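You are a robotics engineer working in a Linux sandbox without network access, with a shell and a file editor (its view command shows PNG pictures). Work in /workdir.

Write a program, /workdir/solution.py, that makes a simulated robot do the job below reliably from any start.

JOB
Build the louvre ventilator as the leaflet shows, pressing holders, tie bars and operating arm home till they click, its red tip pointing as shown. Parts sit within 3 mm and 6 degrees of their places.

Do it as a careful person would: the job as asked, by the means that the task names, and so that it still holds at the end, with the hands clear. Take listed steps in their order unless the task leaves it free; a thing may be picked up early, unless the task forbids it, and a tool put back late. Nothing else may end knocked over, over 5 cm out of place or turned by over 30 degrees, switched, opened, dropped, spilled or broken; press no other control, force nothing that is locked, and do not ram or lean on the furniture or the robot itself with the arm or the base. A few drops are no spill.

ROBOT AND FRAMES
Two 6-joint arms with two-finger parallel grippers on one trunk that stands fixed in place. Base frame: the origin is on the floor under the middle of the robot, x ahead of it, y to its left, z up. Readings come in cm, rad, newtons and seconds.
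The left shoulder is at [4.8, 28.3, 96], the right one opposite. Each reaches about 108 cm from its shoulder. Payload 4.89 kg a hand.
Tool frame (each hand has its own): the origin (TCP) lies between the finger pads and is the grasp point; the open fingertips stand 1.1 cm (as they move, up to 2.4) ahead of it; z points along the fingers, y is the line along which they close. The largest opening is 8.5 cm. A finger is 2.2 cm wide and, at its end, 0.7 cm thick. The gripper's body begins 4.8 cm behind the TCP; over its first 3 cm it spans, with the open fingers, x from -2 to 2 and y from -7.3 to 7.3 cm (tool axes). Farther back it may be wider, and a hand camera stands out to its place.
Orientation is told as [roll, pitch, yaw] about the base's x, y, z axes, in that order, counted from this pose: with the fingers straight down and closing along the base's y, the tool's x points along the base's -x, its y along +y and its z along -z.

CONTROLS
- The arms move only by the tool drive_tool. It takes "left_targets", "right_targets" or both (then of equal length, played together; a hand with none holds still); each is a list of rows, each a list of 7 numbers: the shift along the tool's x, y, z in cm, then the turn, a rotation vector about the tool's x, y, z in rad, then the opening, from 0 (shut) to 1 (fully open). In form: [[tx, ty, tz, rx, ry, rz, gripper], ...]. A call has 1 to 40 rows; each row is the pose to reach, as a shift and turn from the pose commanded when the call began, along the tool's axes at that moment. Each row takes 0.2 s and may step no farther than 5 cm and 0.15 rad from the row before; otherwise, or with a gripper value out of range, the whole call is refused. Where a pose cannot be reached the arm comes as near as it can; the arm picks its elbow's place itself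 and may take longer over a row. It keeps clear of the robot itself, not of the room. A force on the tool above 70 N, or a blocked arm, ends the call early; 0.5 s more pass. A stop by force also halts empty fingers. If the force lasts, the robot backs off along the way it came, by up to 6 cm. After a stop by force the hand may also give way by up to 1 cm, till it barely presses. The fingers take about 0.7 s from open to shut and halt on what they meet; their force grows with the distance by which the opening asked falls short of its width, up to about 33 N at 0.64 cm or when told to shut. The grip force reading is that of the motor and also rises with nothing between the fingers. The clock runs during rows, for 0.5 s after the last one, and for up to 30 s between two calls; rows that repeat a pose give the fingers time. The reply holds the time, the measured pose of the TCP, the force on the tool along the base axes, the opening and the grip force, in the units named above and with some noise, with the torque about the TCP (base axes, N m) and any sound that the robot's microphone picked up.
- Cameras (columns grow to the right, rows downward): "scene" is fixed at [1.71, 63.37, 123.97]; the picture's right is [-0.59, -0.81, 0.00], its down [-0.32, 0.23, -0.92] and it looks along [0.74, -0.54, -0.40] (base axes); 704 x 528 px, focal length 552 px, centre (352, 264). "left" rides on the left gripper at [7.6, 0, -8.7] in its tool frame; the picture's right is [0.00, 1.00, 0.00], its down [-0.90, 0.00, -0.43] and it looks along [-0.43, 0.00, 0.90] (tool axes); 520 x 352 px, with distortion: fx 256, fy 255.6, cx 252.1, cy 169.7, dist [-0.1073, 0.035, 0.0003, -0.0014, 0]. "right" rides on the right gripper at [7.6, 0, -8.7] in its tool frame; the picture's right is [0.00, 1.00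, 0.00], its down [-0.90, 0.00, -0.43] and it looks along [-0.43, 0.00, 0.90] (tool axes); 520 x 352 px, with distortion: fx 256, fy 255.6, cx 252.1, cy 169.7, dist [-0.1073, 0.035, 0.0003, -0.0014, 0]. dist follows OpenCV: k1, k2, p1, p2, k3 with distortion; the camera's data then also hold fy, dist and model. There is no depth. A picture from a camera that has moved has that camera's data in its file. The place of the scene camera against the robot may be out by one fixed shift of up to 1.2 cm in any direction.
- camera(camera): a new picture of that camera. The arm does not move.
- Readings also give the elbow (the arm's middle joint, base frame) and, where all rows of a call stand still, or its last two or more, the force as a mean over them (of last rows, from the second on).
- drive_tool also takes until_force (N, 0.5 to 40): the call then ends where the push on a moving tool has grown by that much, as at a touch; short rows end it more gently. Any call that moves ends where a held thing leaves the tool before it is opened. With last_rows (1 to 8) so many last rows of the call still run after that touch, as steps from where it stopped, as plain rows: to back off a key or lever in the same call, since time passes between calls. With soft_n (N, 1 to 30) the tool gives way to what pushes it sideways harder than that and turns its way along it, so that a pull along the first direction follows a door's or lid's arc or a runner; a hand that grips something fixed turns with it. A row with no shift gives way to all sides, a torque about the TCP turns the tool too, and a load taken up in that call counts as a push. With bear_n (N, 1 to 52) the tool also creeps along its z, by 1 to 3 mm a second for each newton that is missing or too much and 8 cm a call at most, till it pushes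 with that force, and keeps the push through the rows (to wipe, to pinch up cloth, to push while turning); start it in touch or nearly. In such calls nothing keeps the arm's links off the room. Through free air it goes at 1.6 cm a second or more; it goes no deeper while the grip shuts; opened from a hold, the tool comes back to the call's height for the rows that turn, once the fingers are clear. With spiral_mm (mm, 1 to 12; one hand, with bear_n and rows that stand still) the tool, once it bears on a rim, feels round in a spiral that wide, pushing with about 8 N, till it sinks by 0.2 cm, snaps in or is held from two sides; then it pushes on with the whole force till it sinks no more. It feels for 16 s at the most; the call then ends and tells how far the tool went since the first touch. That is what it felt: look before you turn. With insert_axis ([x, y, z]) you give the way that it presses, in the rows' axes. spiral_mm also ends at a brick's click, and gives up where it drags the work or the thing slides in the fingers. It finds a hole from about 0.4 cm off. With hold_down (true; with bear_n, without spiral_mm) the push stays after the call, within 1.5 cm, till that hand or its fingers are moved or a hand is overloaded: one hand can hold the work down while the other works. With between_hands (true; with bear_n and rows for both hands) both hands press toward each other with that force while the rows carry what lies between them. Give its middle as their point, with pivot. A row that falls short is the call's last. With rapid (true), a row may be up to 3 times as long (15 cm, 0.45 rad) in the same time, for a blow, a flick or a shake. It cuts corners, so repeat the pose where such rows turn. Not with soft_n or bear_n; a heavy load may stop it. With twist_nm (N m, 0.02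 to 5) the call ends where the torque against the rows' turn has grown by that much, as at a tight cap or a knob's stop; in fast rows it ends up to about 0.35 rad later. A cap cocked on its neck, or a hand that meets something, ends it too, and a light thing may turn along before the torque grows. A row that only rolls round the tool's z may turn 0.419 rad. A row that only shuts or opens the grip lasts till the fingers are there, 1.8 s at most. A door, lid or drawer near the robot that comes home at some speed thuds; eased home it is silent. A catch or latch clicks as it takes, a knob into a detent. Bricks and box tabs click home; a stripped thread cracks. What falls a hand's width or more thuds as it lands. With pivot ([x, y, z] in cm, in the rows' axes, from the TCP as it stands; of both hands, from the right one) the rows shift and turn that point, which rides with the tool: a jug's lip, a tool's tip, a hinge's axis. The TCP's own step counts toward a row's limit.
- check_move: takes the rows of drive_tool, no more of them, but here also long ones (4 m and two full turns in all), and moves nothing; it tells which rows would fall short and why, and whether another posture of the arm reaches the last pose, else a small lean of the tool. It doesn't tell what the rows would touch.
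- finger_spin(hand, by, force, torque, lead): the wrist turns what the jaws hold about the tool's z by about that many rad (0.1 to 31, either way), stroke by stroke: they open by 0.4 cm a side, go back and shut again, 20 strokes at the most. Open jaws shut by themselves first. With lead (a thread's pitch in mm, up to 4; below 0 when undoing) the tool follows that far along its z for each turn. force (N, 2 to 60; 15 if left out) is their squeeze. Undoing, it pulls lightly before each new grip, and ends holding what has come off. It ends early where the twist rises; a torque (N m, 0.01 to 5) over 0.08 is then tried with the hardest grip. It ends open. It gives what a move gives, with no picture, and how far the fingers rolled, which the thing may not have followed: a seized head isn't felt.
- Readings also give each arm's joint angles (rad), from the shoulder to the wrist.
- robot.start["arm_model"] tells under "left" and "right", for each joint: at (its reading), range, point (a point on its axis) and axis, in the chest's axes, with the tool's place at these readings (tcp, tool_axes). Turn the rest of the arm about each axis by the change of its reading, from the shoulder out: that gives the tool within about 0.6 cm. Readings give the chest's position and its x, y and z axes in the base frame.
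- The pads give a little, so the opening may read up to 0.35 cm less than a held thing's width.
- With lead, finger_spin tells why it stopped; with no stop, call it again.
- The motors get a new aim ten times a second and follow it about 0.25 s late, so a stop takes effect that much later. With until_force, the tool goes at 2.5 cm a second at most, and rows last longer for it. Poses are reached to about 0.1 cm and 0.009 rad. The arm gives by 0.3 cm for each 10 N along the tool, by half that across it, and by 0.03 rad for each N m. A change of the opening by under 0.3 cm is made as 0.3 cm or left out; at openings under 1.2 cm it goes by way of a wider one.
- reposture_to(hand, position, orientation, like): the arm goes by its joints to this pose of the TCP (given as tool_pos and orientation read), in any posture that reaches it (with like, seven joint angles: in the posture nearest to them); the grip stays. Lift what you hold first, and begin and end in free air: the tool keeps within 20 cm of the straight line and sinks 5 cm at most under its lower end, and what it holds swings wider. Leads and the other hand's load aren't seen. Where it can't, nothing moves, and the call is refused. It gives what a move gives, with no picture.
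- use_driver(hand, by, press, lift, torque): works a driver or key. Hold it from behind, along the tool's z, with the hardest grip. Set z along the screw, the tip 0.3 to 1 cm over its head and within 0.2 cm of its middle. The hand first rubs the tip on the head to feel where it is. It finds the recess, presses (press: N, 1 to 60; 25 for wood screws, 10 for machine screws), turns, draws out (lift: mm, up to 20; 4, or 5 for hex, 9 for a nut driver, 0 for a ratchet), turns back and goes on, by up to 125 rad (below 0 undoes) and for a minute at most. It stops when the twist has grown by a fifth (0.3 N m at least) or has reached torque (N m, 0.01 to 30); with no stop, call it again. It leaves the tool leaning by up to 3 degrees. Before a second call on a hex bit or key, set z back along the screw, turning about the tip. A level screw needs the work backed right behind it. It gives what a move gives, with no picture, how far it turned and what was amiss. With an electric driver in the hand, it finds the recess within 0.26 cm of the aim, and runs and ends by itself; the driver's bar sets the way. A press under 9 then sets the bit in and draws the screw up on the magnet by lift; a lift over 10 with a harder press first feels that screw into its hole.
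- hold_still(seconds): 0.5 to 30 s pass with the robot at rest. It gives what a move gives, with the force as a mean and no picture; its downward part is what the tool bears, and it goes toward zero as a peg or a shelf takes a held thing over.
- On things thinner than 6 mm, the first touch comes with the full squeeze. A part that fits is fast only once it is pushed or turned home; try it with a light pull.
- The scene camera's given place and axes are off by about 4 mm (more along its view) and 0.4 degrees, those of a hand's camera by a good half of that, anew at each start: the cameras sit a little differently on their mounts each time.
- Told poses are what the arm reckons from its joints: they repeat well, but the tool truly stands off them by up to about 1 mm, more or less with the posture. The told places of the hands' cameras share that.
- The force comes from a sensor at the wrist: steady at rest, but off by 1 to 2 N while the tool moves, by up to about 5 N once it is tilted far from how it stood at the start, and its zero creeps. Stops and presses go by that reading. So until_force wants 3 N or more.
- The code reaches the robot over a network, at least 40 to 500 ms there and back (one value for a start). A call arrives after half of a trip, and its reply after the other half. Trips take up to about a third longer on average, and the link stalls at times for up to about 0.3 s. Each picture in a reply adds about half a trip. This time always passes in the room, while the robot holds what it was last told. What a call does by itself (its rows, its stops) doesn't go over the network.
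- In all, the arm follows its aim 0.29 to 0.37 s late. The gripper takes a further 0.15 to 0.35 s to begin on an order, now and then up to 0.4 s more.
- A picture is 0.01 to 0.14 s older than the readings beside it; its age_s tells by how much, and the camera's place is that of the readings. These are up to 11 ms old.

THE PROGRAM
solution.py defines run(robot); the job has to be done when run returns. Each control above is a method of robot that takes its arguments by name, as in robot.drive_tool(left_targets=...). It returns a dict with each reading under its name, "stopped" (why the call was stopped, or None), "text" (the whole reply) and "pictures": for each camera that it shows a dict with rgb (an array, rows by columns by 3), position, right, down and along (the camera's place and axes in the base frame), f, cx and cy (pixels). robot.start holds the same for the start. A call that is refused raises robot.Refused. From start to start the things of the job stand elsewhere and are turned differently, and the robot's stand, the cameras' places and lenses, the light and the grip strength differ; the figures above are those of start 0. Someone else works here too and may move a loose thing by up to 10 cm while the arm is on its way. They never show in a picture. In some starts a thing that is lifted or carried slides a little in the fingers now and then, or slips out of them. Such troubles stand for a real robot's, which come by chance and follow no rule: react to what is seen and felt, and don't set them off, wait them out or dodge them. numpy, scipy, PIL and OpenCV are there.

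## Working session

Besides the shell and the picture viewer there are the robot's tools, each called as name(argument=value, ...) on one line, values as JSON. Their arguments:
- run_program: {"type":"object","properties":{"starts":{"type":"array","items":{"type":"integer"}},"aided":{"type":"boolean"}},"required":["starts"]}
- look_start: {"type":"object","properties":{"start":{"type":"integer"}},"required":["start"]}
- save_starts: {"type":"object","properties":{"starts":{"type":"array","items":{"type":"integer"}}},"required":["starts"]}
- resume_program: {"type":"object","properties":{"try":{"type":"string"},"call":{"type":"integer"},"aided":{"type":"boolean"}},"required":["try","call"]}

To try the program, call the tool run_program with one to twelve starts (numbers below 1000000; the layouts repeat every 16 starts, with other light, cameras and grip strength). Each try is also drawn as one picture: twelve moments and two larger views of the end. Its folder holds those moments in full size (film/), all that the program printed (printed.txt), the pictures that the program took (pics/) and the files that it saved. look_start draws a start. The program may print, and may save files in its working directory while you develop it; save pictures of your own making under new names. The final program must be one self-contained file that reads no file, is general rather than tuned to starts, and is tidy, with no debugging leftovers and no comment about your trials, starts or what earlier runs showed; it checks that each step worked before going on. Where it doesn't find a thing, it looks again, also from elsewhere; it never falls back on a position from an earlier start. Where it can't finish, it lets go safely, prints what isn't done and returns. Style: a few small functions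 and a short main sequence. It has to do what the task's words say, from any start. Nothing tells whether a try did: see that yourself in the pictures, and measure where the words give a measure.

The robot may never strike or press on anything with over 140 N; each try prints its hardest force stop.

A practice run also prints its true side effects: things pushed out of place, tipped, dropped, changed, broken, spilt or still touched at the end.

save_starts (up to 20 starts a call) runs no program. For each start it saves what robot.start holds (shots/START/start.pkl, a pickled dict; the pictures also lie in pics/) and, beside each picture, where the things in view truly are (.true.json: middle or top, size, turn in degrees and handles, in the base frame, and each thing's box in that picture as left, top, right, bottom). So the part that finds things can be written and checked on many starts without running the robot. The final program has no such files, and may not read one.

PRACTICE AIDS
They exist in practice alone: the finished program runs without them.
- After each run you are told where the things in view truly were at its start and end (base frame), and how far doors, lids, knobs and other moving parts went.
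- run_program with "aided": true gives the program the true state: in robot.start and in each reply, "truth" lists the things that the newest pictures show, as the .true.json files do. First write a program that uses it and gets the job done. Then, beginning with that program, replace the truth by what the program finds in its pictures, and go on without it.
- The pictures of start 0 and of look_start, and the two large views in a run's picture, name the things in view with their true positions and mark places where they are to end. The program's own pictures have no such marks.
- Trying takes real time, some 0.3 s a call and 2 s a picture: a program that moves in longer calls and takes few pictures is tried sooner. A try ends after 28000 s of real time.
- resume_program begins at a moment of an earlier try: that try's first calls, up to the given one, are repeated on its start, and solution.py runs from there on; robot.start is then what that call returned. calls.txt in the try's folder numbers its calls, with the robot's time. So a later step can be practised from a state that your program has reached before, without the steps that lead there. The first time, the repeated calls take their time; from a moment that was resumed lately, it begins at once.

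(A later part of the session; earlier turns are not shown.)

run_program(starts=[100,101,102,103,104,105,106,107,108,109,110,111])

```text
start 100: the program ran to its end; ended at 1537 s after 761 calls; force stops 0; side effects: none; picture: runs/037_start100/film.png
truly, at the start (base frame, cm): frosted slat middle [89.3, 35.1, 78.6], turned -116.0 degrees; frosted slat middle [87.6, 31.5, 78.6], turned -116.0 degrees; frosted slat middle [85.9, 27.9, 78.6], turned -116.0 degrees; frosted slat middle [84.1, 24.3, 78.6], turned -116.0 degrees; frosted slat middle [82.4, 20.7, 78.6], turned -116.0 degrees; blade holder middle [70.2, -30.1, 80.0], turned -85.0 degrees; blade holder middle [70.6, -34.7, 80.0], turned -85.0 degrees; blade holder middle [75.1, -29.6, 80.0], turned -85.0 degrees; blade holder middle [75.6, -34.2, 80.0], turned -85.0 degrees; blade holder middle [80.1, -29.2, 80.0], turned -85.0 degrees; blade holder middle [80.5, -33.7, 80.0], turned -85.0 degrees; blade holder middle [85.1, -28.7, 80.0], turned -85.0 degrees; blade holder middle [85.5, -33.3, 80.0], turned -85.0 degrees; blade holder middle [90.1, -28.2, 80.0], turned -85.0 degrees; blade holder middle [90.5, -32.8, 80.0], turned -85.0 degrees; tie bar middle [81.2, -51.2, 74.5], turned -10.0 degrees
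truly, at the end (base frame, cm): frosted slat middle [77.0, -18.3, 80.4], turned -90.0 degrees; frosted slat middle [77.0, -11.6, 80.4], turned -90.0 degrees; frosted slat middle [76.9, -5.0, 80.4], turned 90.0 degrees; frosted slat middle [77.0, 1.7, 80.4], turned -90.0 degrees; frosted slat middle [76.9, 8.5, 80.4], turned -90.0 degrees; blade holder middle [88.2, 1.8, 80.1], turned -90.0 degrees; blade holder middle [88.3, 8.5, 80.1], turned -90.0 degrees; blade holder middle [88.2, -11.6, 80.1], turned -90.0 degrees; blade holder middle [88.2, -4.9, 80.1], turned -90.0 degrees; blade holder middle [65.7, 8.4, 80.1], turned -90.0 degrees; blade holder middle [88.3, -18.3, 80.1], turned -90.0 degrees; blade holder middle [65.7, -5.0, 80.1], turned -90.0 degrees; blade holder middle [65.7, 1.7, 80.1], turned -90.0 degrees; blade holder middle [65.7, -18.3, 80.1], turned -90.0 degrees; blade holder middle [65.7, -11.7, 80.1], turned -90.0 degrees; tie bar middle [88.3, -4.9, 84.9], turned 90.0 degrees

start 101: the program ran to its end; ended at 1440 s after 727 calls; force stops 0; side effects: none; picture: runs/037_start101/film.png
truly, at the start (base frame, cm): frosted slat middle [82.8, 41.2, 78.6], turned -68.0 degrees; frosted slat middle [84.3, 37.4, 78.6], turned -68.0 degrees; frosted slat middle [85.8, 33.7, 78.6], turned -68.0 degrees; frosted slat middle [87.3, 30.0, 78.6], turned -68.0 degrees; frosted slat middle [88.8, 26.3, 78.6], turned -68.0 degrees; blade holder middle [75.4, -23.8, 80.0], turned -87.0 degrees; blade holder middle [75.7, -28.4, 80.0], turned -87.0 degrees; blade holder middle [80.4, -23.6, 80.0], turned -87.0 degrees; blade holder middle [80.7, -28.1, 80.0], turned -87.0 degrees; blade holder middle [85.4, -23.3, 80.0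], turned -87.0 degrees; blade holder middle [85.7, -27.9, 80.0], turned -87.0 degrees; blade holder middle [90.4, -23.1, 80.0], turned -87.0 degrees; blade holder middle [90.7, -27.7, 80.0], turned -87.0 degrees; blade holder middle [95.4, -22.8, 80.0], turned -87.0 degrees; blade holder middle [95.7, -27.4, 80.0], turned -87.0 degrees; tie bar middle [87.0, -35.4, 74.5], turned 175.0 degrees
truly, at the end (base frame, cm): frosted slat middle [77.0, 13.5, 80.4], turned -90.0 degrees; frosted slat middle [77.1, 6.7, 80.4], turned -90.0 degrees; frosted slat middle [77.0, 0.1, 80.4], turned -90.0 degrees; frosted slat middle [76.9, -6.6, 80.4], turned -90.0 degrees; frosted slat middle [76.9, -13.3, 80.4], turned -90.0 degrees; blade holder middle [88.3, 13.5, 80.1], turned -90.0 degrees; blade holder middle [88.3, 6.8, 80.1], turned -90.0 degrees; blade holder middle [88.3, -6.6, 80.1], turned -90.0 degrees; blade holder middle [88.3, 0.1, 80.1], turned -90.0 degrees; blade holder middle [65.7, 13.5, 80.1], turned -90.0 degrees; blade holder middle [88.2, -13.3, 80.1], turned -90.0 degrees; blade holder middle [65.7, 0.1, 80.1], turned -90.0 degrees; blade holder middle [65.7, 6.8, 80.1], turned -90.0 degrees; blade holder middle [65.7, -13.3, 80.1], turned -90.0 degrees; blade holder middle [65.7, -6.6, 80.1], turned -90.0 degrees; tie bar middle [88.3, 0.1, 84.9], turned -90.0 degrees

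start 102: the program ran to its end; ended at 1545 s after 784 calls; force stops 0; side effects: none; picture: runs/037_start102/film.png
truly, at the start (base frame, cm): frosted slat middle [84.0, 54.7, 78.6], turned -85.0 degrees; frosted slat middle [84.4, 50.7, 78.6], turned -85.0 degrees; frosted slat middle [84.7, 46.7, 78.6], turned -85.0 degrees; frosted slat middle [85.0, 42.7, 78.6], turned -85.0 degrees; frosted slat middle [85.3, 38.8, 78.6], turned -85.0 degrees; blade holder middle [75.4, -7.7, 80.0], turned -94.0 degrees; blade holder middle [75.1, -12.2, 80.0], turned -94.0 degrees; blade holder middle [80.4, -8.0, 80.0], turned -94.0 degrees; blade holder middle [80.1, -12.6, 80.0], turned -94.0 degrees; blade holder middle [85.4, -8.3, 80.0], turned -94.0 degrees; blade holder middle [85.1, -12.9, 80.0], turned -94.0 degrees; blade holder middle [90.4, -8.6, 80.0], turned -94.0 degrees; blade holder middle [90.1, -13.2, 80.0], turned -94.0 degrees; blade holder middle [95.4, -9.0, 80.0], turned -94.0 degrees; blade holder middle [95.1, -13.6, 80.0], turned -94.0 degrees; tie bar middle [106.6, -23.2, 74.5], turned -6.0 degrees
truly, at the end (base frame, cm): frosted slat middle [77.7, 8.3, 80.4], turned -90.0 degrees; frosted slat middle [77.7, 21.7, 80.4], turned -90.0 degrees; frosted slat middle [77.7, 28.4, 80.4], turned -90.0 degrees; frosted slat middle [77.8, 15.0, 80.4], turned -90.0 degrees; frosted slat middle [77.8, 1.6, 80.4], turned -90.0 degrees; blade holder middle [89.0, 28.4, 80.1], turned -90.0 degrees; blade holder middle [89.0, 21.7, 80.1], turned -90.0 degrees; blade holder middle [89.0, 15.0, 80.1], turned -90.0 degrees; blade holder middle [89.1, 8.3, 80.1], turned -90.0 degrees; blade holder middle [66.4, 28.4, 80.1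], turned -90.0 degrees; blade holder middle [89.0, 1.6, 80.1], turned -90.0 degrees; blade holder middle [66.5, 15.0, 80.1], turned -90.0 degrees; blade holder middle [66.4, 21.7, 80.1], turned -90.0 degrees; blade holder middle [66.5, 1.6, 80.1], turned -89.0 degrees; blade holder middle [66.5, 8.3, 80.1], turned -90.0 degrees; tie bar middle [66.4, 15.0, 84.9], turned 90.0 degrees

start 103: the program ran to its end; ended at 1556 s after 681 calls; force stops 0; side effects: none; picture: runs/037_start103/film.png
truly, at the start (base frame, cm): frosted slat middle [80.2, 41.6, 78.6], turned -86.0 degrees; frosted slat middle [80.5, 37.6, 78.6], turned -86.0 degrees; frosted slat middle [80.7, 33.6, 78.6], turned -86.0 degrees; frosted slat middle [81.0, 29.6, 78.6], turned -86.0 degrees; frosted slat middle [81.3, 25.6, 78.6], turned -86.0 degrees; blade holder middle [76.4, -26.4, 80.0], turned -86.0 degrees; blade holder middle [76.7, -31.0, 80.0], turned -86.0 degrees; blade holder middle [81.4, -26.0, 80.0], turned -86.0 degrees; blade holder middle [81.7, -30.6, 80.0], turned -86.0 degrees; blade holder middle [86.4, -25.7, 80.0], turned -86.0 degrees; blade holder middle [86.7, -30.3, 80.0], turned -86.0 degrees; blade holder middle [91.3, -25.3, 80.0], turned -86.0 degrees; blade holder middle [91.7, -29.9, 80.0], turned -86.0 degrees; blade holder middle [96.3, -24.9, 80.0], turned -86.0 degrees; blade holder middle [96.7, -29.5, 80.0], turned -86.0 degrees; tie bar middle [87.2, -36.9, 74.5], turned 0.0 degrees
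truly, at the end (base frame, cm): frosted slat middle [77.7, 13.5, 80.4], turned -90.0 degrees; frosted slat middle [77.7, 6.8, 80.4], turned -90.0 degrees; frosted slat middle [77.8, 0.1, 80.4], turned -90.0 degrees; frosted slat middle [77.7, -6.6, 80.4], turned -90.0 degrees; frosted slat middle [77.8, -13.3, 80.4], turned -90.0 degrees; blade holder middle [88.9, 6.8, 80.1], turned -90.0 degrees; blade holder middle [88.9, 13.5, 80.1], turned -90.0 degrees; blade holder middle [89.0, -6.6, 80.1], turned -90.0 degrees; blade holder middle [89.0, 0.1, 80.1], turned -90.0 degrees; blade holder middle [66.3, 13.5, 80.1], turned -90.0 degrees; blade holder middle [89.1, -13.3, 80.1], turned -90.0 degrees; blade holder middle [66.5, 0.1, 80.1], turned -89.0 degrees; blade holder middle [66.4, 6.8, 80.1], turned -90.0 degrees; blade holder middle [66.4, -13.3, 80.1], turned -90.0 degrees; blade holder middle [66.4, -6.7, 80.1], turned -90.0 degrees; tie bar middle [89.0, 0.1, 84.9], turned 90.0 degrees

start 104: the program ran to its end; ended at 1336 s after 680 calls; force stops 0; side effects: none; picture: runs/037_start104/film.png
truly, at the start (base frame, cm): frosted slat middle [80.0, 47.0, 78.6], turned -69.0 degrees; frosted slat middle [81.4, 43.2, 78.6], turned -69.0 degrees; frosted slat middle [82.9, 39.5, 78.6], turned -69.0 degrees; frosted slat middle [84.3, 35.8, 78.6], turned -69.0 degrees; frosted slat middle [85.8, 32.0, 78.6], turned -69.0 degrees; blade holder middle [70.5, -21.4, 80.0], turned -84.0 degrees; blade holder middle [71.0, -26.0, 80.0], turned -84.0 degrees; blade holder middle [75.5, -20.9, 80.0], turned -84.0 degrees; blade holder middle [76.0, -25.5, 80.0], turned -84.0 degrees; blade holder middle [80.5, -20.4, 80.0],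 turned -84.0 degrees; blade holder middle [80.9, -24.9, 80.0], turned -84.0 degrees; blade holder middle [85.4, -19.8, 80.0], turned -84.0 degrees; blade holder middle [85.9, -24.4, 80.0], turned -84.0 degrees; blade holder middle [90.4, -19.3, 80.0], turned -84.0 degrees; blade holder middle [90.9, -23.9, 80.0], turned -84.0 degrees; tie bar middle [77.5, -32.0, 74.5], turned 0.0 degrees
truly, at the end (base frame, cm): frosted slat middle [77.0, 18.5, 80.4], turned -90.0 degrees; frosted slat middle [77.0, 11.8, 80.4], turned -90.0 degrees; frosted slat middle [76.9, 5.0, 80.4], turned -90.0 degrees; frosted slat middle [76.8, -1.7, 80.4], turned -90.0 degrees; frosted slat middle [76.9, -8.3, 80.4], turned -90.0 degrees; blade holder middle [88.2, 18.4, 80.1], turned -90.0 degrees; blade holder middle [88.2, 5.0, 80.1], turned -90.0 degrees; blade holder middle [88.2, 11.7, 80.1], turned -90.0 degrees; blade holder middle [88.2, -1.7, 80.1], turned -90.0 degrees; blade holder middle [65.7, 18.5, 80.1], turned -90.0 degrees; blade holder middle [88.2, -8.3, 80.1], turned -90.0 degrees; blade holder middle [65.7, 5.1, 80.1], turned -90.0 degrees; blade holder middle [65.7, 11.8, 80.1], turned -90.0 degrees; blade holder middle [65.6, -8.3, 80.1], turned -90.0 degrees; blade holder middle [65.6, -1.6, 80.1], turned -90.0 degrees; tie bar middle [65.6, 5.1, 84.9], turned 90.0 degrees

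start 105: the program ran to its end; ended at 1214 s after 658 calls; force stops 0; side effects: none; picture: runs/037_start105/film.png
truly, at the start (base frame, cm): frosted slat middle [69.6, 43.1, 78.6], turned -84.0 degrees; frosted slat middle [70.0, 39.1, 78.6], turned -84.0 degrees; frosted slat middle [70.5, 35.1, 78.6], turned -84.0 degrees; frosted slat middle [70.9, 31.2, 78.6], turned -84.0 degrees; frosted slat middle [71.3, 27.2, 78.6], turned -84.0 degrees; blade holder middle [69.2, -25.8, 80.0], turned -88.0 degrees; blade holder middle [69.4, -30.4, 80.0], turned -88.0 degrees; blade holder middle [74.2, -25.7, 80.0], turned -88.0 degrees; blade holder middle [74.4, -30.3, 80.0], turned -88.0 degrees; blade holder middle [79.2, -25.5, 80.0], turned -88.0 degrees; blade holder middle [79.4, -30.1, 80.0], turned -88.0 degrees; blade holder middle [84.2, -25.4, 80.0], turned -88.0 degrees; blade holder middle [84.4, -30.0, 80.0], turned -88.0 degrees; blade holder middle [89.2, -25.2, 80.0], turned -88.0 degrees; blade holder middle [89.4, -29.8, 80.0], turned -88.0 degrees; tie bar middle [75.3, -46.0, 74.5], turned -45.0 degrees
truly, at the end (base frame, cm): frosted slat middle [77.1, 13.4, 80.4], turned -90.0 degrees; frosted slat middle [77.1, 6.8, 80.4], turned -90.0 degrees; frosted slat middle [77.0, 0.0, 80.4], turned -90.0 degrees; frosted slat middle [77.1, -6.7, 80.4], turned -90.0 degrees; frosted slat middle [77.0, -13.3, 80.4], turned -90.0 degrees; blade holder middle [88.3, 13.4, 80.1], turned -90.0 degrees; blade holder middle [88.4, 6.7, 80.1], turned -90.0 degrees; blade holder middle [88.3, -6.7, 80.1], turned -90.0 degrees; blade holder middle [88.3, 0.0, 80.1], turned -90.0 degrees; blade holder middle [65.8, 13.5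, 80.1], turned -90.0 degrees; blade holder middle [88.3, -13.3, 80.1], turned -90.0 degrees; blade holder middle [65.8, 0.1, 80.1], turned -90.0 degrees; blade holder middle [65.8, 6.8, 80.1], turned -90.0 degrees; blade holder middle [65.7, -13.3, 80.1], turned -90.0 degrees; blade holder middle [65.8, -6.6, 80.1], turned -90.0 degrees; tie bar middle [88.3, 0.0, 84.9], turned 90.0 degrees

start 106: the program ran to its end; ended at 1751 s after 745 calls; force stops 0; side effects: none; picture: runs/037_start106/film.png
truly, at the start (base frame, cm): frosted slat middle [82.6, 54.5, 78.6], turned -113.0 degrees; frosted slat middle [81.0, 50.8, 78.6], turned -113.0 degrees; frosted slat middle [79.5, 47.1, 78.6], turned -113.0 degrees; frosted slat middle [77.9, 43.4, 78.6], turned -113.0 degrees; frosted slat middle [76.3, 39.8, 78.6], turned -113.0 degrees; blade holder middle [82.3, -17.8, 80.0], turned -84.0 degrees; blade holder middle [82.8, -22.4, 80.0], turned -84.0 degrees; blade holder middle [87.3, -17.3, 80.0], turned -84.0 degrees; blade holder middle [87.8, -21.9, 80.0], turned -84.0 degrees; blade holder middle [92.3, -16.8, 80.0], turned -84.0 degrees; blade holder middle [92.8, -21.4, 80.0], turned -84.0 degrees; blade holder middle [97.3, -16.2, 80.0], turned -84.0 degrees; blade holder middle [97.7, -20.8, 80.0], turned -84.0 degrees; blade holder middle [102.2, -15.7, 80.0], turned -84.0 degrees; blade holder middle [102.7, -20.3, 80.0], turned -84.0 degrees; tie bar middle [86.5, -32.0, 74.5], turned 11.0 degrees
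truly, at the end (base frame, cm): frosted slat middle [77.7, -3.3, 80.4], turned -90.0 degrees; frosted slat middle [77.7, 3.3, 80.4], turned 90.0 degrees; frosted slat middle [77.7, 10.0, 80.4], turned 90.0 degrees; frosted slat middle [77.7, 16.8, 80.4], turned -90.0 degrees; frosted slat middle [77.7, 23.4, 80.4], turned 90.0 degrees; blade holder middle [89.0, 23.5, 80.1], turned -90.0 degrees; blade holder middle [88.9, 16.8, 80.1], turned -90.0 degrees; blade holder middle [89.1, 3.4, 80.1], turned -90.0 degrees; blade holder middle [89.0, 10.1, 80.1], turned -90.0 degrees; blade holder middle [66.4, 23.4, 80.1], turned -90.0 degrees; blade holder middle [89.0, -3.3, 80.1], turned -90.0 degrees; blade holder middle [66.4, 10.0, 80.1], turned -90.0 degrees; blade holder middle [66.4, 16.7, 80.1], turned -90.0 degrees; blade holder middle [66.4, -3.4, 80.1], turned -90.0 degrees; blade holder middle [66.5, 3.3, 80.1], turned -89.0 degrees; tie bar middle [89.0, 10.1, 84.9], turned 90.0 degrees
Trouble: the tie bar is not where it was.

start 107: the program ran to its end; ended at 1325 s after 663 calls; force stops 0; side effects: none; picture: runs/037_start107/film.png
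truly, at the start (base frame, cm): frosted slat middle [78.6, 40.3, 78.6], turned -76.0 degrees; frosted slat middle [79.5, 36.4, 78.6], turned -76.0 degrees; frosted slat middle [80.4, 32.5, 78.6], turned -76.0 degrees; frosted slat middle [81.4, 28.6, 78.6], turned -76.0 degrees; frosted slat middle [82.3, 24.7, 78.6], turned -76.0 degrees; blade holder middle [75.9, -29.6, 80.0], turned -93.0 degrees; blade holder middle [75.7, -34.2, 80.0], turned -93.0 degrees; blade holder middle [80.9, -29.8, 80.0], turned -93.0 degrees; blade holder middle [80.7, -34.4, 80.0], turned -93.0 degrees; blade holder middle [85.9, -30.1, 80.0], turned -93.0 degrees; blade holder middle [85.7, -34.7, 80.0], turned -93.0 degrees; blade holder middle [90.9, -30.3, 80.0], turned -93.0 degrees; blade holder middle [90.7, -34.9, 80.0], turned -93.0 degrees; blade holder middle [95.9, -30.6, 80.0], turned -93.0 degrees; blade holder middle [95.7, -35.1, 80.0], turned -93.0 degrees; tie bar middle [94.9, -42.2, 74.5], turned 4.0 degrees
truly, at the end (base frame, cm): frosted slat middle [77.0, 8.4, 80.4], turned -90.0 degrees; frosted slat middle [76.9, 1.7, 80.4], turned -90.0 degrees; frosted slat middle [76.9, -5.1, 80.4], turned -90.0 degrees; frosted slat middle [76.9, -11.7, 80.4], turned -90.0 degrees; frosted slat middle [76.9, -18.4, 80.4], turned -90.0 degrees; blade holder middle [88.2, 1.7, 80.1], turned -90.0 degrees; blade holder middle [88.2, -11.7, 80.1], turned -90.0 degrees; blade holder middle [88.2, -5.0, 80.1], turned -90.0 degrees; blade holder middle [65.7, 8.4, 80.1], turned -90.0 degrees; blade holder middle [88.2, -18.4, 80.1], turned -90.0 degrees; blade holder middle [65.6, -5.0, 80.1], turned -90.0 degrees; blade holder middle [65.7, 1.7, 80.1], turned -90.0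 degrees; blade holder middle [65.7, -18.4, 80.1], turned -90.0 degrees; blade holder middle [65.6, -11.7, 80.1], turned -90.0 degrees; tie bar middle [65.7, -5.0, 84.9], turned 90.0 degrees; tie bar middle [88.3, -5.0, 84.9], turned 90.0 degrees

start 108: the program ran to its end; ended at 1442 s after 722 calls; force stops 0; side effects: none; picture: runs/037_start108/film.png
truly, at the start (base frame, cm): frosted slat middle [81.7, 46.1, 78.6], turned -78.0 degrees; frosted slat middle [82.5, 42.2, 78.6], turned -78.0 degrees; frosted slat middle [83.4, 38.3, 78.6], turned -78.0 degrees; frosted slat middle [84.2, 34.4, 78.6], turned -78.0 degrees; frosted slat middle [85.1, 30.5, 78.6], turned -78.0 degrees; blade holder middle [70.5, -17.8, 80.0], turned -90.0 degrees; blade holder middle [70.4, -22.4, 80.0], turned -90.0 degrees; blade holder middle [75.5, -17.9, 80.0], turned -90.0 degrees; blade holder middle [75.4, -22.5, 80.0], turned -90.0 degrees; blade holder middle [80.5, -17.9, 80.0], turned -90.0 degrees; blade holder middle [80.4, -22.5, 80.0], turned -90.0 degrees; blade holder middle [85.5, -17.9, 80.0], turned -90.0 degrees; blade holder middle [85.4, -22.5, 80.0], turned -90.0 degrees; blade holder middle [90.5, -17.9, 80.0], turned -90.0 degrees; blade holder middle [90.4, -22.5, 80.0], turned -90.0 degrees; tie bar middle [91.6, -30.4, 74.5], turned -169.0 degrees
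truly, at the end (base frame, cm): frosted slat middle [77.0, 18.4, 80.4], turned -90.0 degrees; frosted slat middle [77.0, 11.7, 80.4], turned -90.0 degrees; frosted slat middle [77.0, 5.0, 80.4], turned -90.0 degrees; frosted slat middle [77.0, -1.7, 80.4], turned -90.0 degrees; frosted slat middle [77.0, -8.3, 80.4], turned -90.0 degrees; blade holder middle [88.2, 18.4, 80.1], turned -90.0 degrees; blade holder middle [88.3, 11.7, 80.1], turned -90.0 degrees; blade holder middle [88.2, 5.0, 80.1], turned -90.0 degrees; blade holder middle [88.3, -1.7, 80.1], turned -90.0 degrees; blade holder middle [65.7, 18.4, 80.1], turned -90.0 degrees; blade holder middle [88.3, -8.4, 80.1], turned -90.0 degrees; blade holder middle [65.7, 5.0, 80.1], turned -90.0 degrees; blade holder middle [65.7, 11.7, 80.1], turned -90.0 degrees; blade holder middle [65.7, -8.4, 80.1], turned -90.0 degrees; blade holder middle [65.7, -1.7, 80.1], turned -90.0 degrees; tie bar middle [65.7, 5.0, 84.9], turned -90.0 degrees
Trouble: the operating arm is not where it was.

start 109: the program ran to its end; ended at 1337 s after 693 calls; force stops 0; side effects: none; picture: runs/037_start109/film.png
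truly, at the start (base frame, cm): frosted slat middle [83.3, 48.6, 78.6], turned -123.0 degrees; frosted slat middle [81.2, 45.3, 78.6], turned -123.0 degrees; frosted slat middle [79.0, 41.9, 78.6], turned -123.0 degrees; frosted slat middle [76.8, 38.5, 78.6], turned -123.0 degrees; frosted slat middle [74.7, 35.1, 78.6], turned -123.0 degrees; blade holder middle [72.3, -19.8, 80.0], turned -86.0 degrees; blade holder middle [72.6, -24.4, 80.0], turned -86.0 degrees; blade holder middle [77.2, -19.4, 80.0], turned -86.0 degrees; blade holder middle [77.6, -24.0, 80.0], turned -86.0 degrees; blade holder middle [82.2, -19.1, 80.0], turned -86.0 degrees; blade holder middle [82.6, -23.7, 80.0], turned -86.0 degrees; blade holder middle [87.2, -18.7, 80.0], turned -86.0 degrees; blade holder middle [87.6, -23.3, 80.0], turned -86.0 degrees; blade holder middle [92.2, -18.4, 80.0], turned -86.0 degrees; blade holder middle [92.5, -22.9, 80.0], turned -86.0 degrees; tie bar middle [74.3, -32.2, 74.5], turned -6.0 degrees
truly, at the end (base frame, cm): frosted slat middle [76.9, -8.5, 80.4], turned 90.0 degrees; frosted slat middle [76.9, -1.8, 80.4], turned 90.0 degrees; frosted slat middle [76.9, 4.9, 80.4], turned 90.0 degrees; frosted slat middle [77.0, 11.6, 80.4], turned 90.0 degrees; frosted slat middle [77.0, 18.3, 80.4], turned 90.0 degrees; blade holder middle [88.3, 18.4, 80.1], turned -90.0 degrees; blade holder middle [88.3, 5.0, 80.1], turned -90.0 degrees; blade holder middle [88.3, 11.7, 80.1], turned -90.0 degrees; blade holder middle [88.2, -1.7, 80.1], turned -90.0 degrees; blade holder middle [65.7, 18.4, 80.1], turned -90.0 degrees; blade holder middle [88.2, -8.4, 80.1], turned -90.0 degrees; blade holder middle [65.7, 5.0, 80.1], turned -90.0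 degrees; blade holder middle [65.7, 11.7, 80.1], turned -90.0 degrees; blade holder middle [65.6, -8.4, 80.1], turned -90.0 degrees; blade holder middle [65.7, -1.7, 80.1], turned -90.0 degrees; tie bar middle [88.3, 5.0, 84.9], turned 90.0 degrees

start 110: the program ran to its end; ended at 1419 s after 674 calls; force stops 0; side effects: none; picture: runs/037_start110/film.png
truly, at the start (base frame, cm): frosted slat middle [71.8, 44.7, 78.6], turned -95.0 degrees; frosted slat middle [71.5, 40.7, 78.6], turned -95.0 degrees; frosted slat middle [71.1, 36.7, 78.6], turned -95.0 degrees; frosted slat middle [70.8, 32.7, 78.6], turned -95.0 degrees; frosted slat middle [70.5, 28.7, 78.6], turned -95.0 degrees; blade holder middle [70.3, -20.8, 80.0], turned -84.0 degrees; blade holder middle [70.8, -25.4, 80.0], turned -84.0 degrees; blade holder middle [75.2, -20.3, 80.0], turned -84.0 degrees; blade holder middle [75.7, -24.8, 80.0], turned -84.0 degrees; blade holder middle [80.2, -19.7, 80.0], turned -84.0 degrees; blade holder middle [80.7, -24.3, 80.0], turned -84.0 degrees; blade holder middle [85.2, -19.2, 80.0], turned -84.0 degrees; blade holder middle [85.7, -23.7, 80.0], turned -84.0 degrees; blade holder middle [90.1, -18.6, 80.0], turned -84.0 degrees; blade holder middle [90.6, -23.2, 80.0], turned -84.0 degrees; tie bar middle [86.8, -31.3, 74.5], turned 2.0 degrees
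truly, at the end (base frame, cm): frosted slat middle [76.9, -1.6, 80.4], turned -90.0 degrees; frosted slat middle [77.0, 11.7, 80.4], turned -90.0 degrees; frosted slat middle [77.0, 18.5, 80.4], turned -90.0 degrees; frosted slat middle [77.0, 5.0, 80.4], turned -90.0 degrees; frosted slat middle [76.9, -8.3, 80.4], turned -90.0 degrees; blade holder middle [88.3, 18.4, 80.1], turned -90.0 degrees; blade holder middle [88.2, 5.0, 80.1], turned -90.0 degrees; blade holder middle [88.2, 11.7, 80.1], turned -90.0 degrees; blade holder middle [88.2, -1.7, 80.1], turned -90.0 degrees; blade holder middle [65.7, 18.5, 80.1], turned -90.0 degrees; blade holder middle [88.2, -8.3, 80.1], turned -90.0 degrees; blade holder middle [65.6, 5.1, 80.1], turned -90.0 degrees; blade holder middle [65.7, 11.8, 80.1], turned -90.0 degrees; blade holder middle [65.6, -8.3, 80.1], turned -90.0 degrees; blade holder middle [65.6, -1.6, 80.1], turned -90.0 degrees; tie bar middle [65.7, 5.1, 84.9], turned 90.0 degrees

start 111: the program ran to its end; ended at 1633 s after 763 calls; force stops 0; side effects: none; picture: runs/037_start111/film.png
truly, at the start (base frame, cm): frosted slat middle [82.2, 54.1, 78.6], turned -60.0 degrees; frosted slat middle [84.3, 50.7, 78.6], turned -60.0 degrees; frosted slat middle [86.3, 47.2, 78.6], turned -60.0 degrees; frosted slat middle [88.3, 43.8, 78.6], turned -60.0 degrees; frosted slat middle [90.4, 40.4, 78.6], turned -60.0 degrees; blade holder middle [80.5, -17.0, 80.0], turned -88.0 degrees; blade holder middle [80.6, -21.6, 80.0], turned -88.0 degrees; blade holder middle [85.5, -16.8, 80.0], turned -88.0 degrees; blade holder middle [85.6, -21.4, 80.0], turned -88.0 degrees; blade holder middle [90.4, -16.7, 80.0],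 turned -88.0 degrees; blade holder middle [90.6, -21.3, 80.0], turned -88.0 degrees; blade holder middle [95.4, -16.5, 80.0], turned -88.0 degrees; blade holder middle [95.6, -21.1, 80.0], turned -88.0 degrees; blade holder middle [100.4, -16.4, 80.0], turned -88.0 degrees; blade holder middle [100.6, -21.0, 80.0], turned -88.0 degrees; tie bar middle [84.4, -29.8, 74.5], turned -4.0 degrees
truly, at the end (base frame, cm): frosted slat middle [82.6, 23.4, 80.4], turned -89.0 degrees; frosted slat middle [82.7, 16.8, 80.4], turned -89.0 degrees; frosted slat middle [82.8, 10.0, 80.4], turned -89.0 degrees; frosted slat middle [82.8, 3.4, 80.4], turned -89.0 degrees; frosted slat middle [82.8, -3.3, 80.4], turned -89.0 degrees; blade holder middle [93.9, 23.6, 80.1], turned -89.0 degrees; blade holder middle [93.9, 16.9, 80.1], turned -89.0 degrees; blade holder middle [94.0, 10.2, 80.1], turned -89.0 degrees; blade holder middle [94.1, 3.5, 80.1], turned -90.0 degrees; blade holder middle [71.3, 23.4, 80.1], turned -90.0 degrees; blade holder middle [94.1, -3.2, 80.1], turned -90.0 degrees; blade holder middle [71.4, 10.0, 80.1], turned -89.0 degrees; blade holder middle [71.3, 16.7, 80.1], turned -89.0 degrees; blade holder middle [71.6, -3.4, 80.1], turned -89.0 degrees; blade holder middle [71.5, 3.3, 80.1], turned -89.0 degrees; tie bar middle [94.0, 10.2, 84.9], turned -90.0 degrees
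```

```bash
cd /workdir && ls runs/037_start100 runs/037_start100/film && for s in 100 101 102 103 104 105 106 107 108 109 110 111; do echo "$s: $(cat runs/037_start$s/printed.txt | tr '\n' ' ')"; done; head -5 runs/037_start100/calls.txt; grep -c -i -E "snap|click" runs/037_start1*/calls.txt
```

```text
runs/037_start100:
calls.txt
film
film.png
pics
printed.txt
solution.py

runs/037_start100/film:
00_0s.png
01_45s.png
02_110s.png
03_159s.png
04_250s.png
05_346s.png
06_533s.png
07_732s.png
08_910s.png
09_1068s.png
10_1319s.png
11_1537s.png
100: 
101: 
102: 
103: 
104: 
105: 
106: Trouble: the tie bar is not where it was. 
107: 
108: Trouble: the operating arm is not where it was. 
109: 
110: 
111: 
1 1.8 s drive_tool
2 3.6 s drive_tool
3 6.9 s drive_tool
4 7.1 s camera
5 10.1 s drive_tool
runs/037_start100/calls.txt:0
runs/037_start101/calls.txt:0
runs/037_start102/calls.txt:0
runs/037_start103/calls.txt:0
runs/037_start104/calls.txt:0
runs/037_start105/calls.txt:0
runs/037_start106/calls.txt:0
runs/037_start107/calls.txt:0
runs/037_start108/calls.txt:0
runs/037_start109/calls.txt:0
runs/037_start110/calls.txt:0
runs/037_start111/calls.txt:0
```

View /workdir/runs/037_start100/film.png

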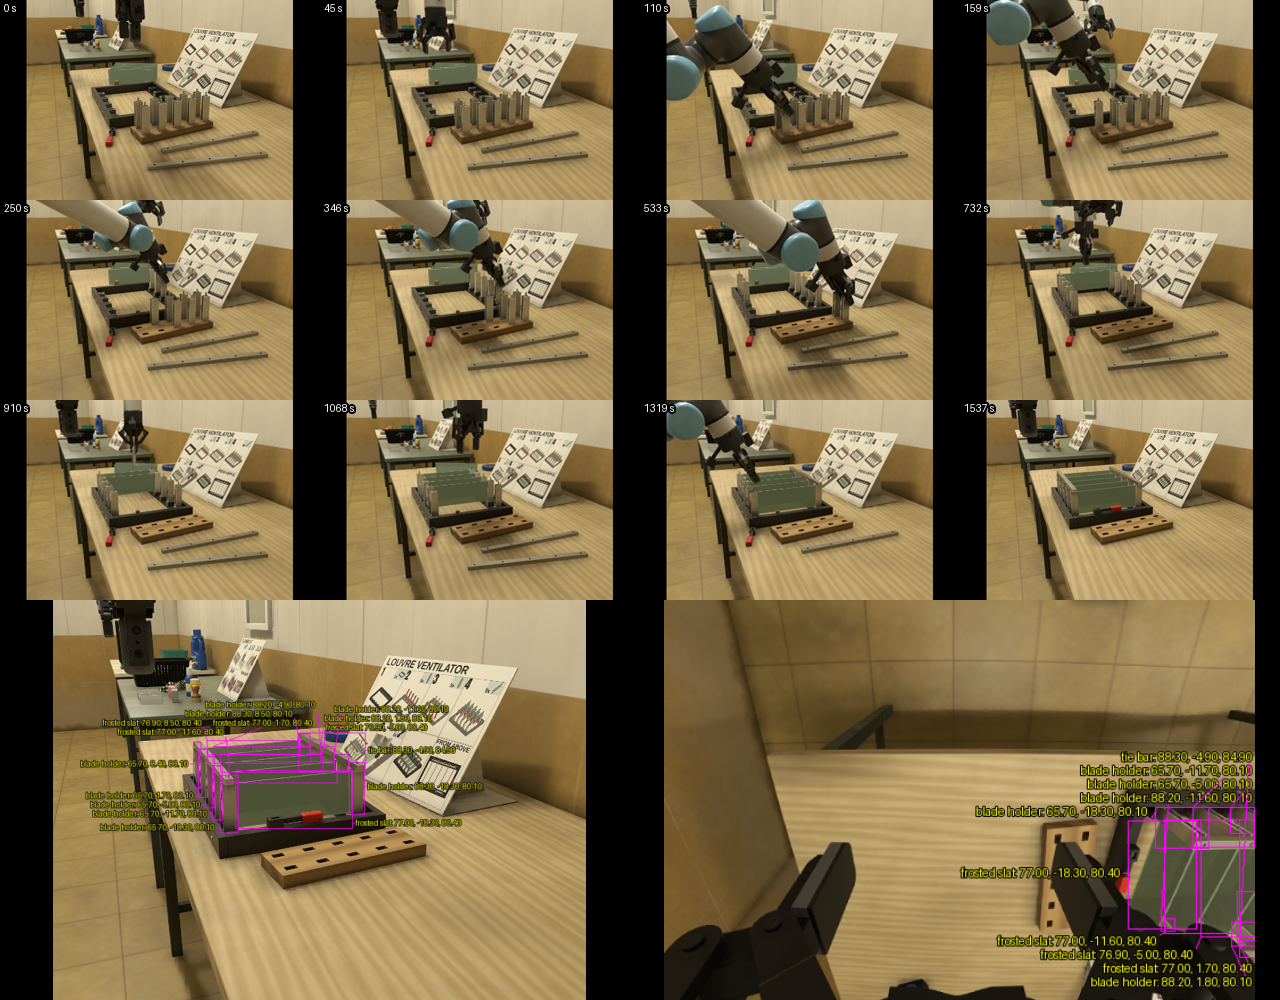

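```bash
cd /workdir && cat > dev/ends.py <<'E'
import sys, glob
from PIL import Image, ImageDraw
runs = sorted(glob.glob(f'/workdir/runs/{sys.argv[1]}_start*'))
tiles = []
for r in runs:
    f = sorted(glob.glob(r + '/film/*.png'))[-1]
    im = Image.open(f).convert('RGB')
    w, h = im.size
    im = im.crop((int(w*.15), int(h*.22), int(w*.85), int(h*.80))).resize((480, int(480*h*.58/(w*.7))), Image.LANCZOS)
    ImageDraw.Draw(im).text((4, 4), r.split('/')[-1], fill=(255, 0, 0))
    tiles.append(im)
w, h = tiles[0].size
sheet = Image.new('RGB', (3*w, h*((len(tiles)+2)//3)))
for k, t in enumerate(tiles):
    sheet.paste(t, (k % 3*w, k//3*h))
sheet.save(f'/workdir/view/ends_{sys.argv[1]}.png'); print(sheet.size)
E
mkdir -p view; python dev/ends.py 037
```

```text
(1440, 992)
```

View /workdir/view/ends_037.png

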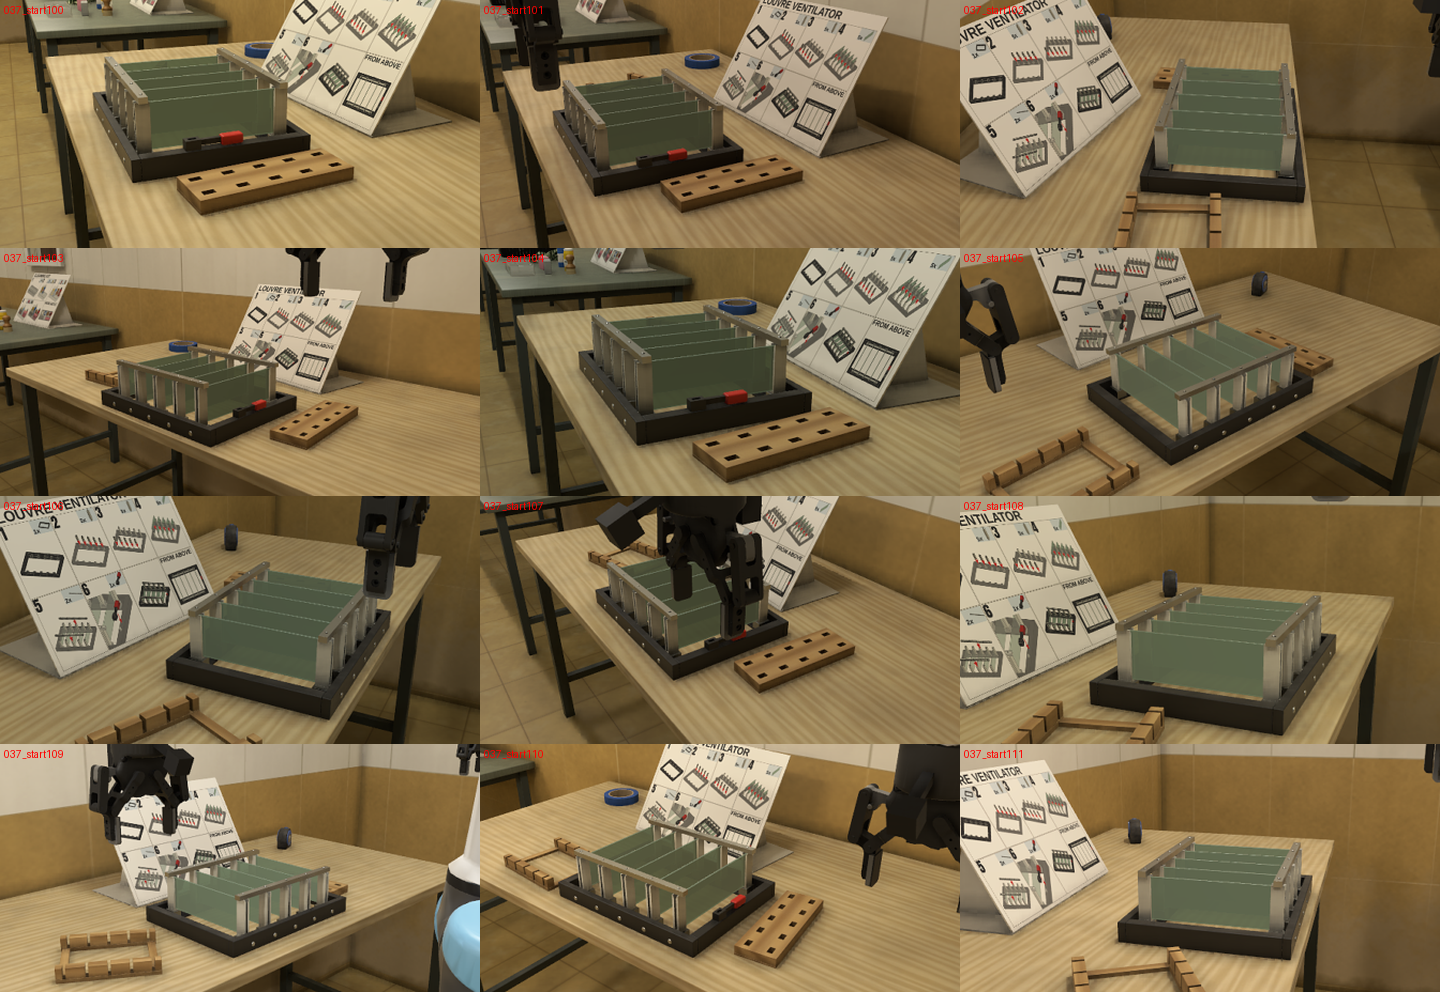

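```bash
cd /workdir && cat > dev/ends2.py <<'E'
import sys, glob, os
from PIL import Image, ImageDraw
runs = sorted(glob.glob(f'/workdir/runs/{sys.argv[1]}_start*'))
tiles = []
for r in runs:
    fs = sorted(glob.glob(r + '/pics/*.png'), key=lambda f: int(os.path.basename(f).split('_')[0]))[-2:]
    for f in fs:
        im = Image.open(f).convert('RGB').resize((390, 264), Image.LANCZOS)
        ImageDraw.Draw(im).text((4, 4), r.split('/')[-1] + ' ' + os.path.basename(f), fill=(255, 255, 0))
        tiles.append(im)
w, h = tiles[0].size
sheet = Image.new('RGB', (4*w, h*((len(tiles)+3)//4)))
for k, t in enumerate(tiles):
    sheet.paste(t, (k % 4*w, k//4*h))
sheet.save(f'/workdir/view/ends2_{sys.argv[1]}.png'); print(sheet.size)
E
ls runs/037_start102/pics | tail -4; python dev/ends2.py 037
```

```text
840_right.json
840_right.png
841_left.json
841_left.png
(1560, 1584)
```

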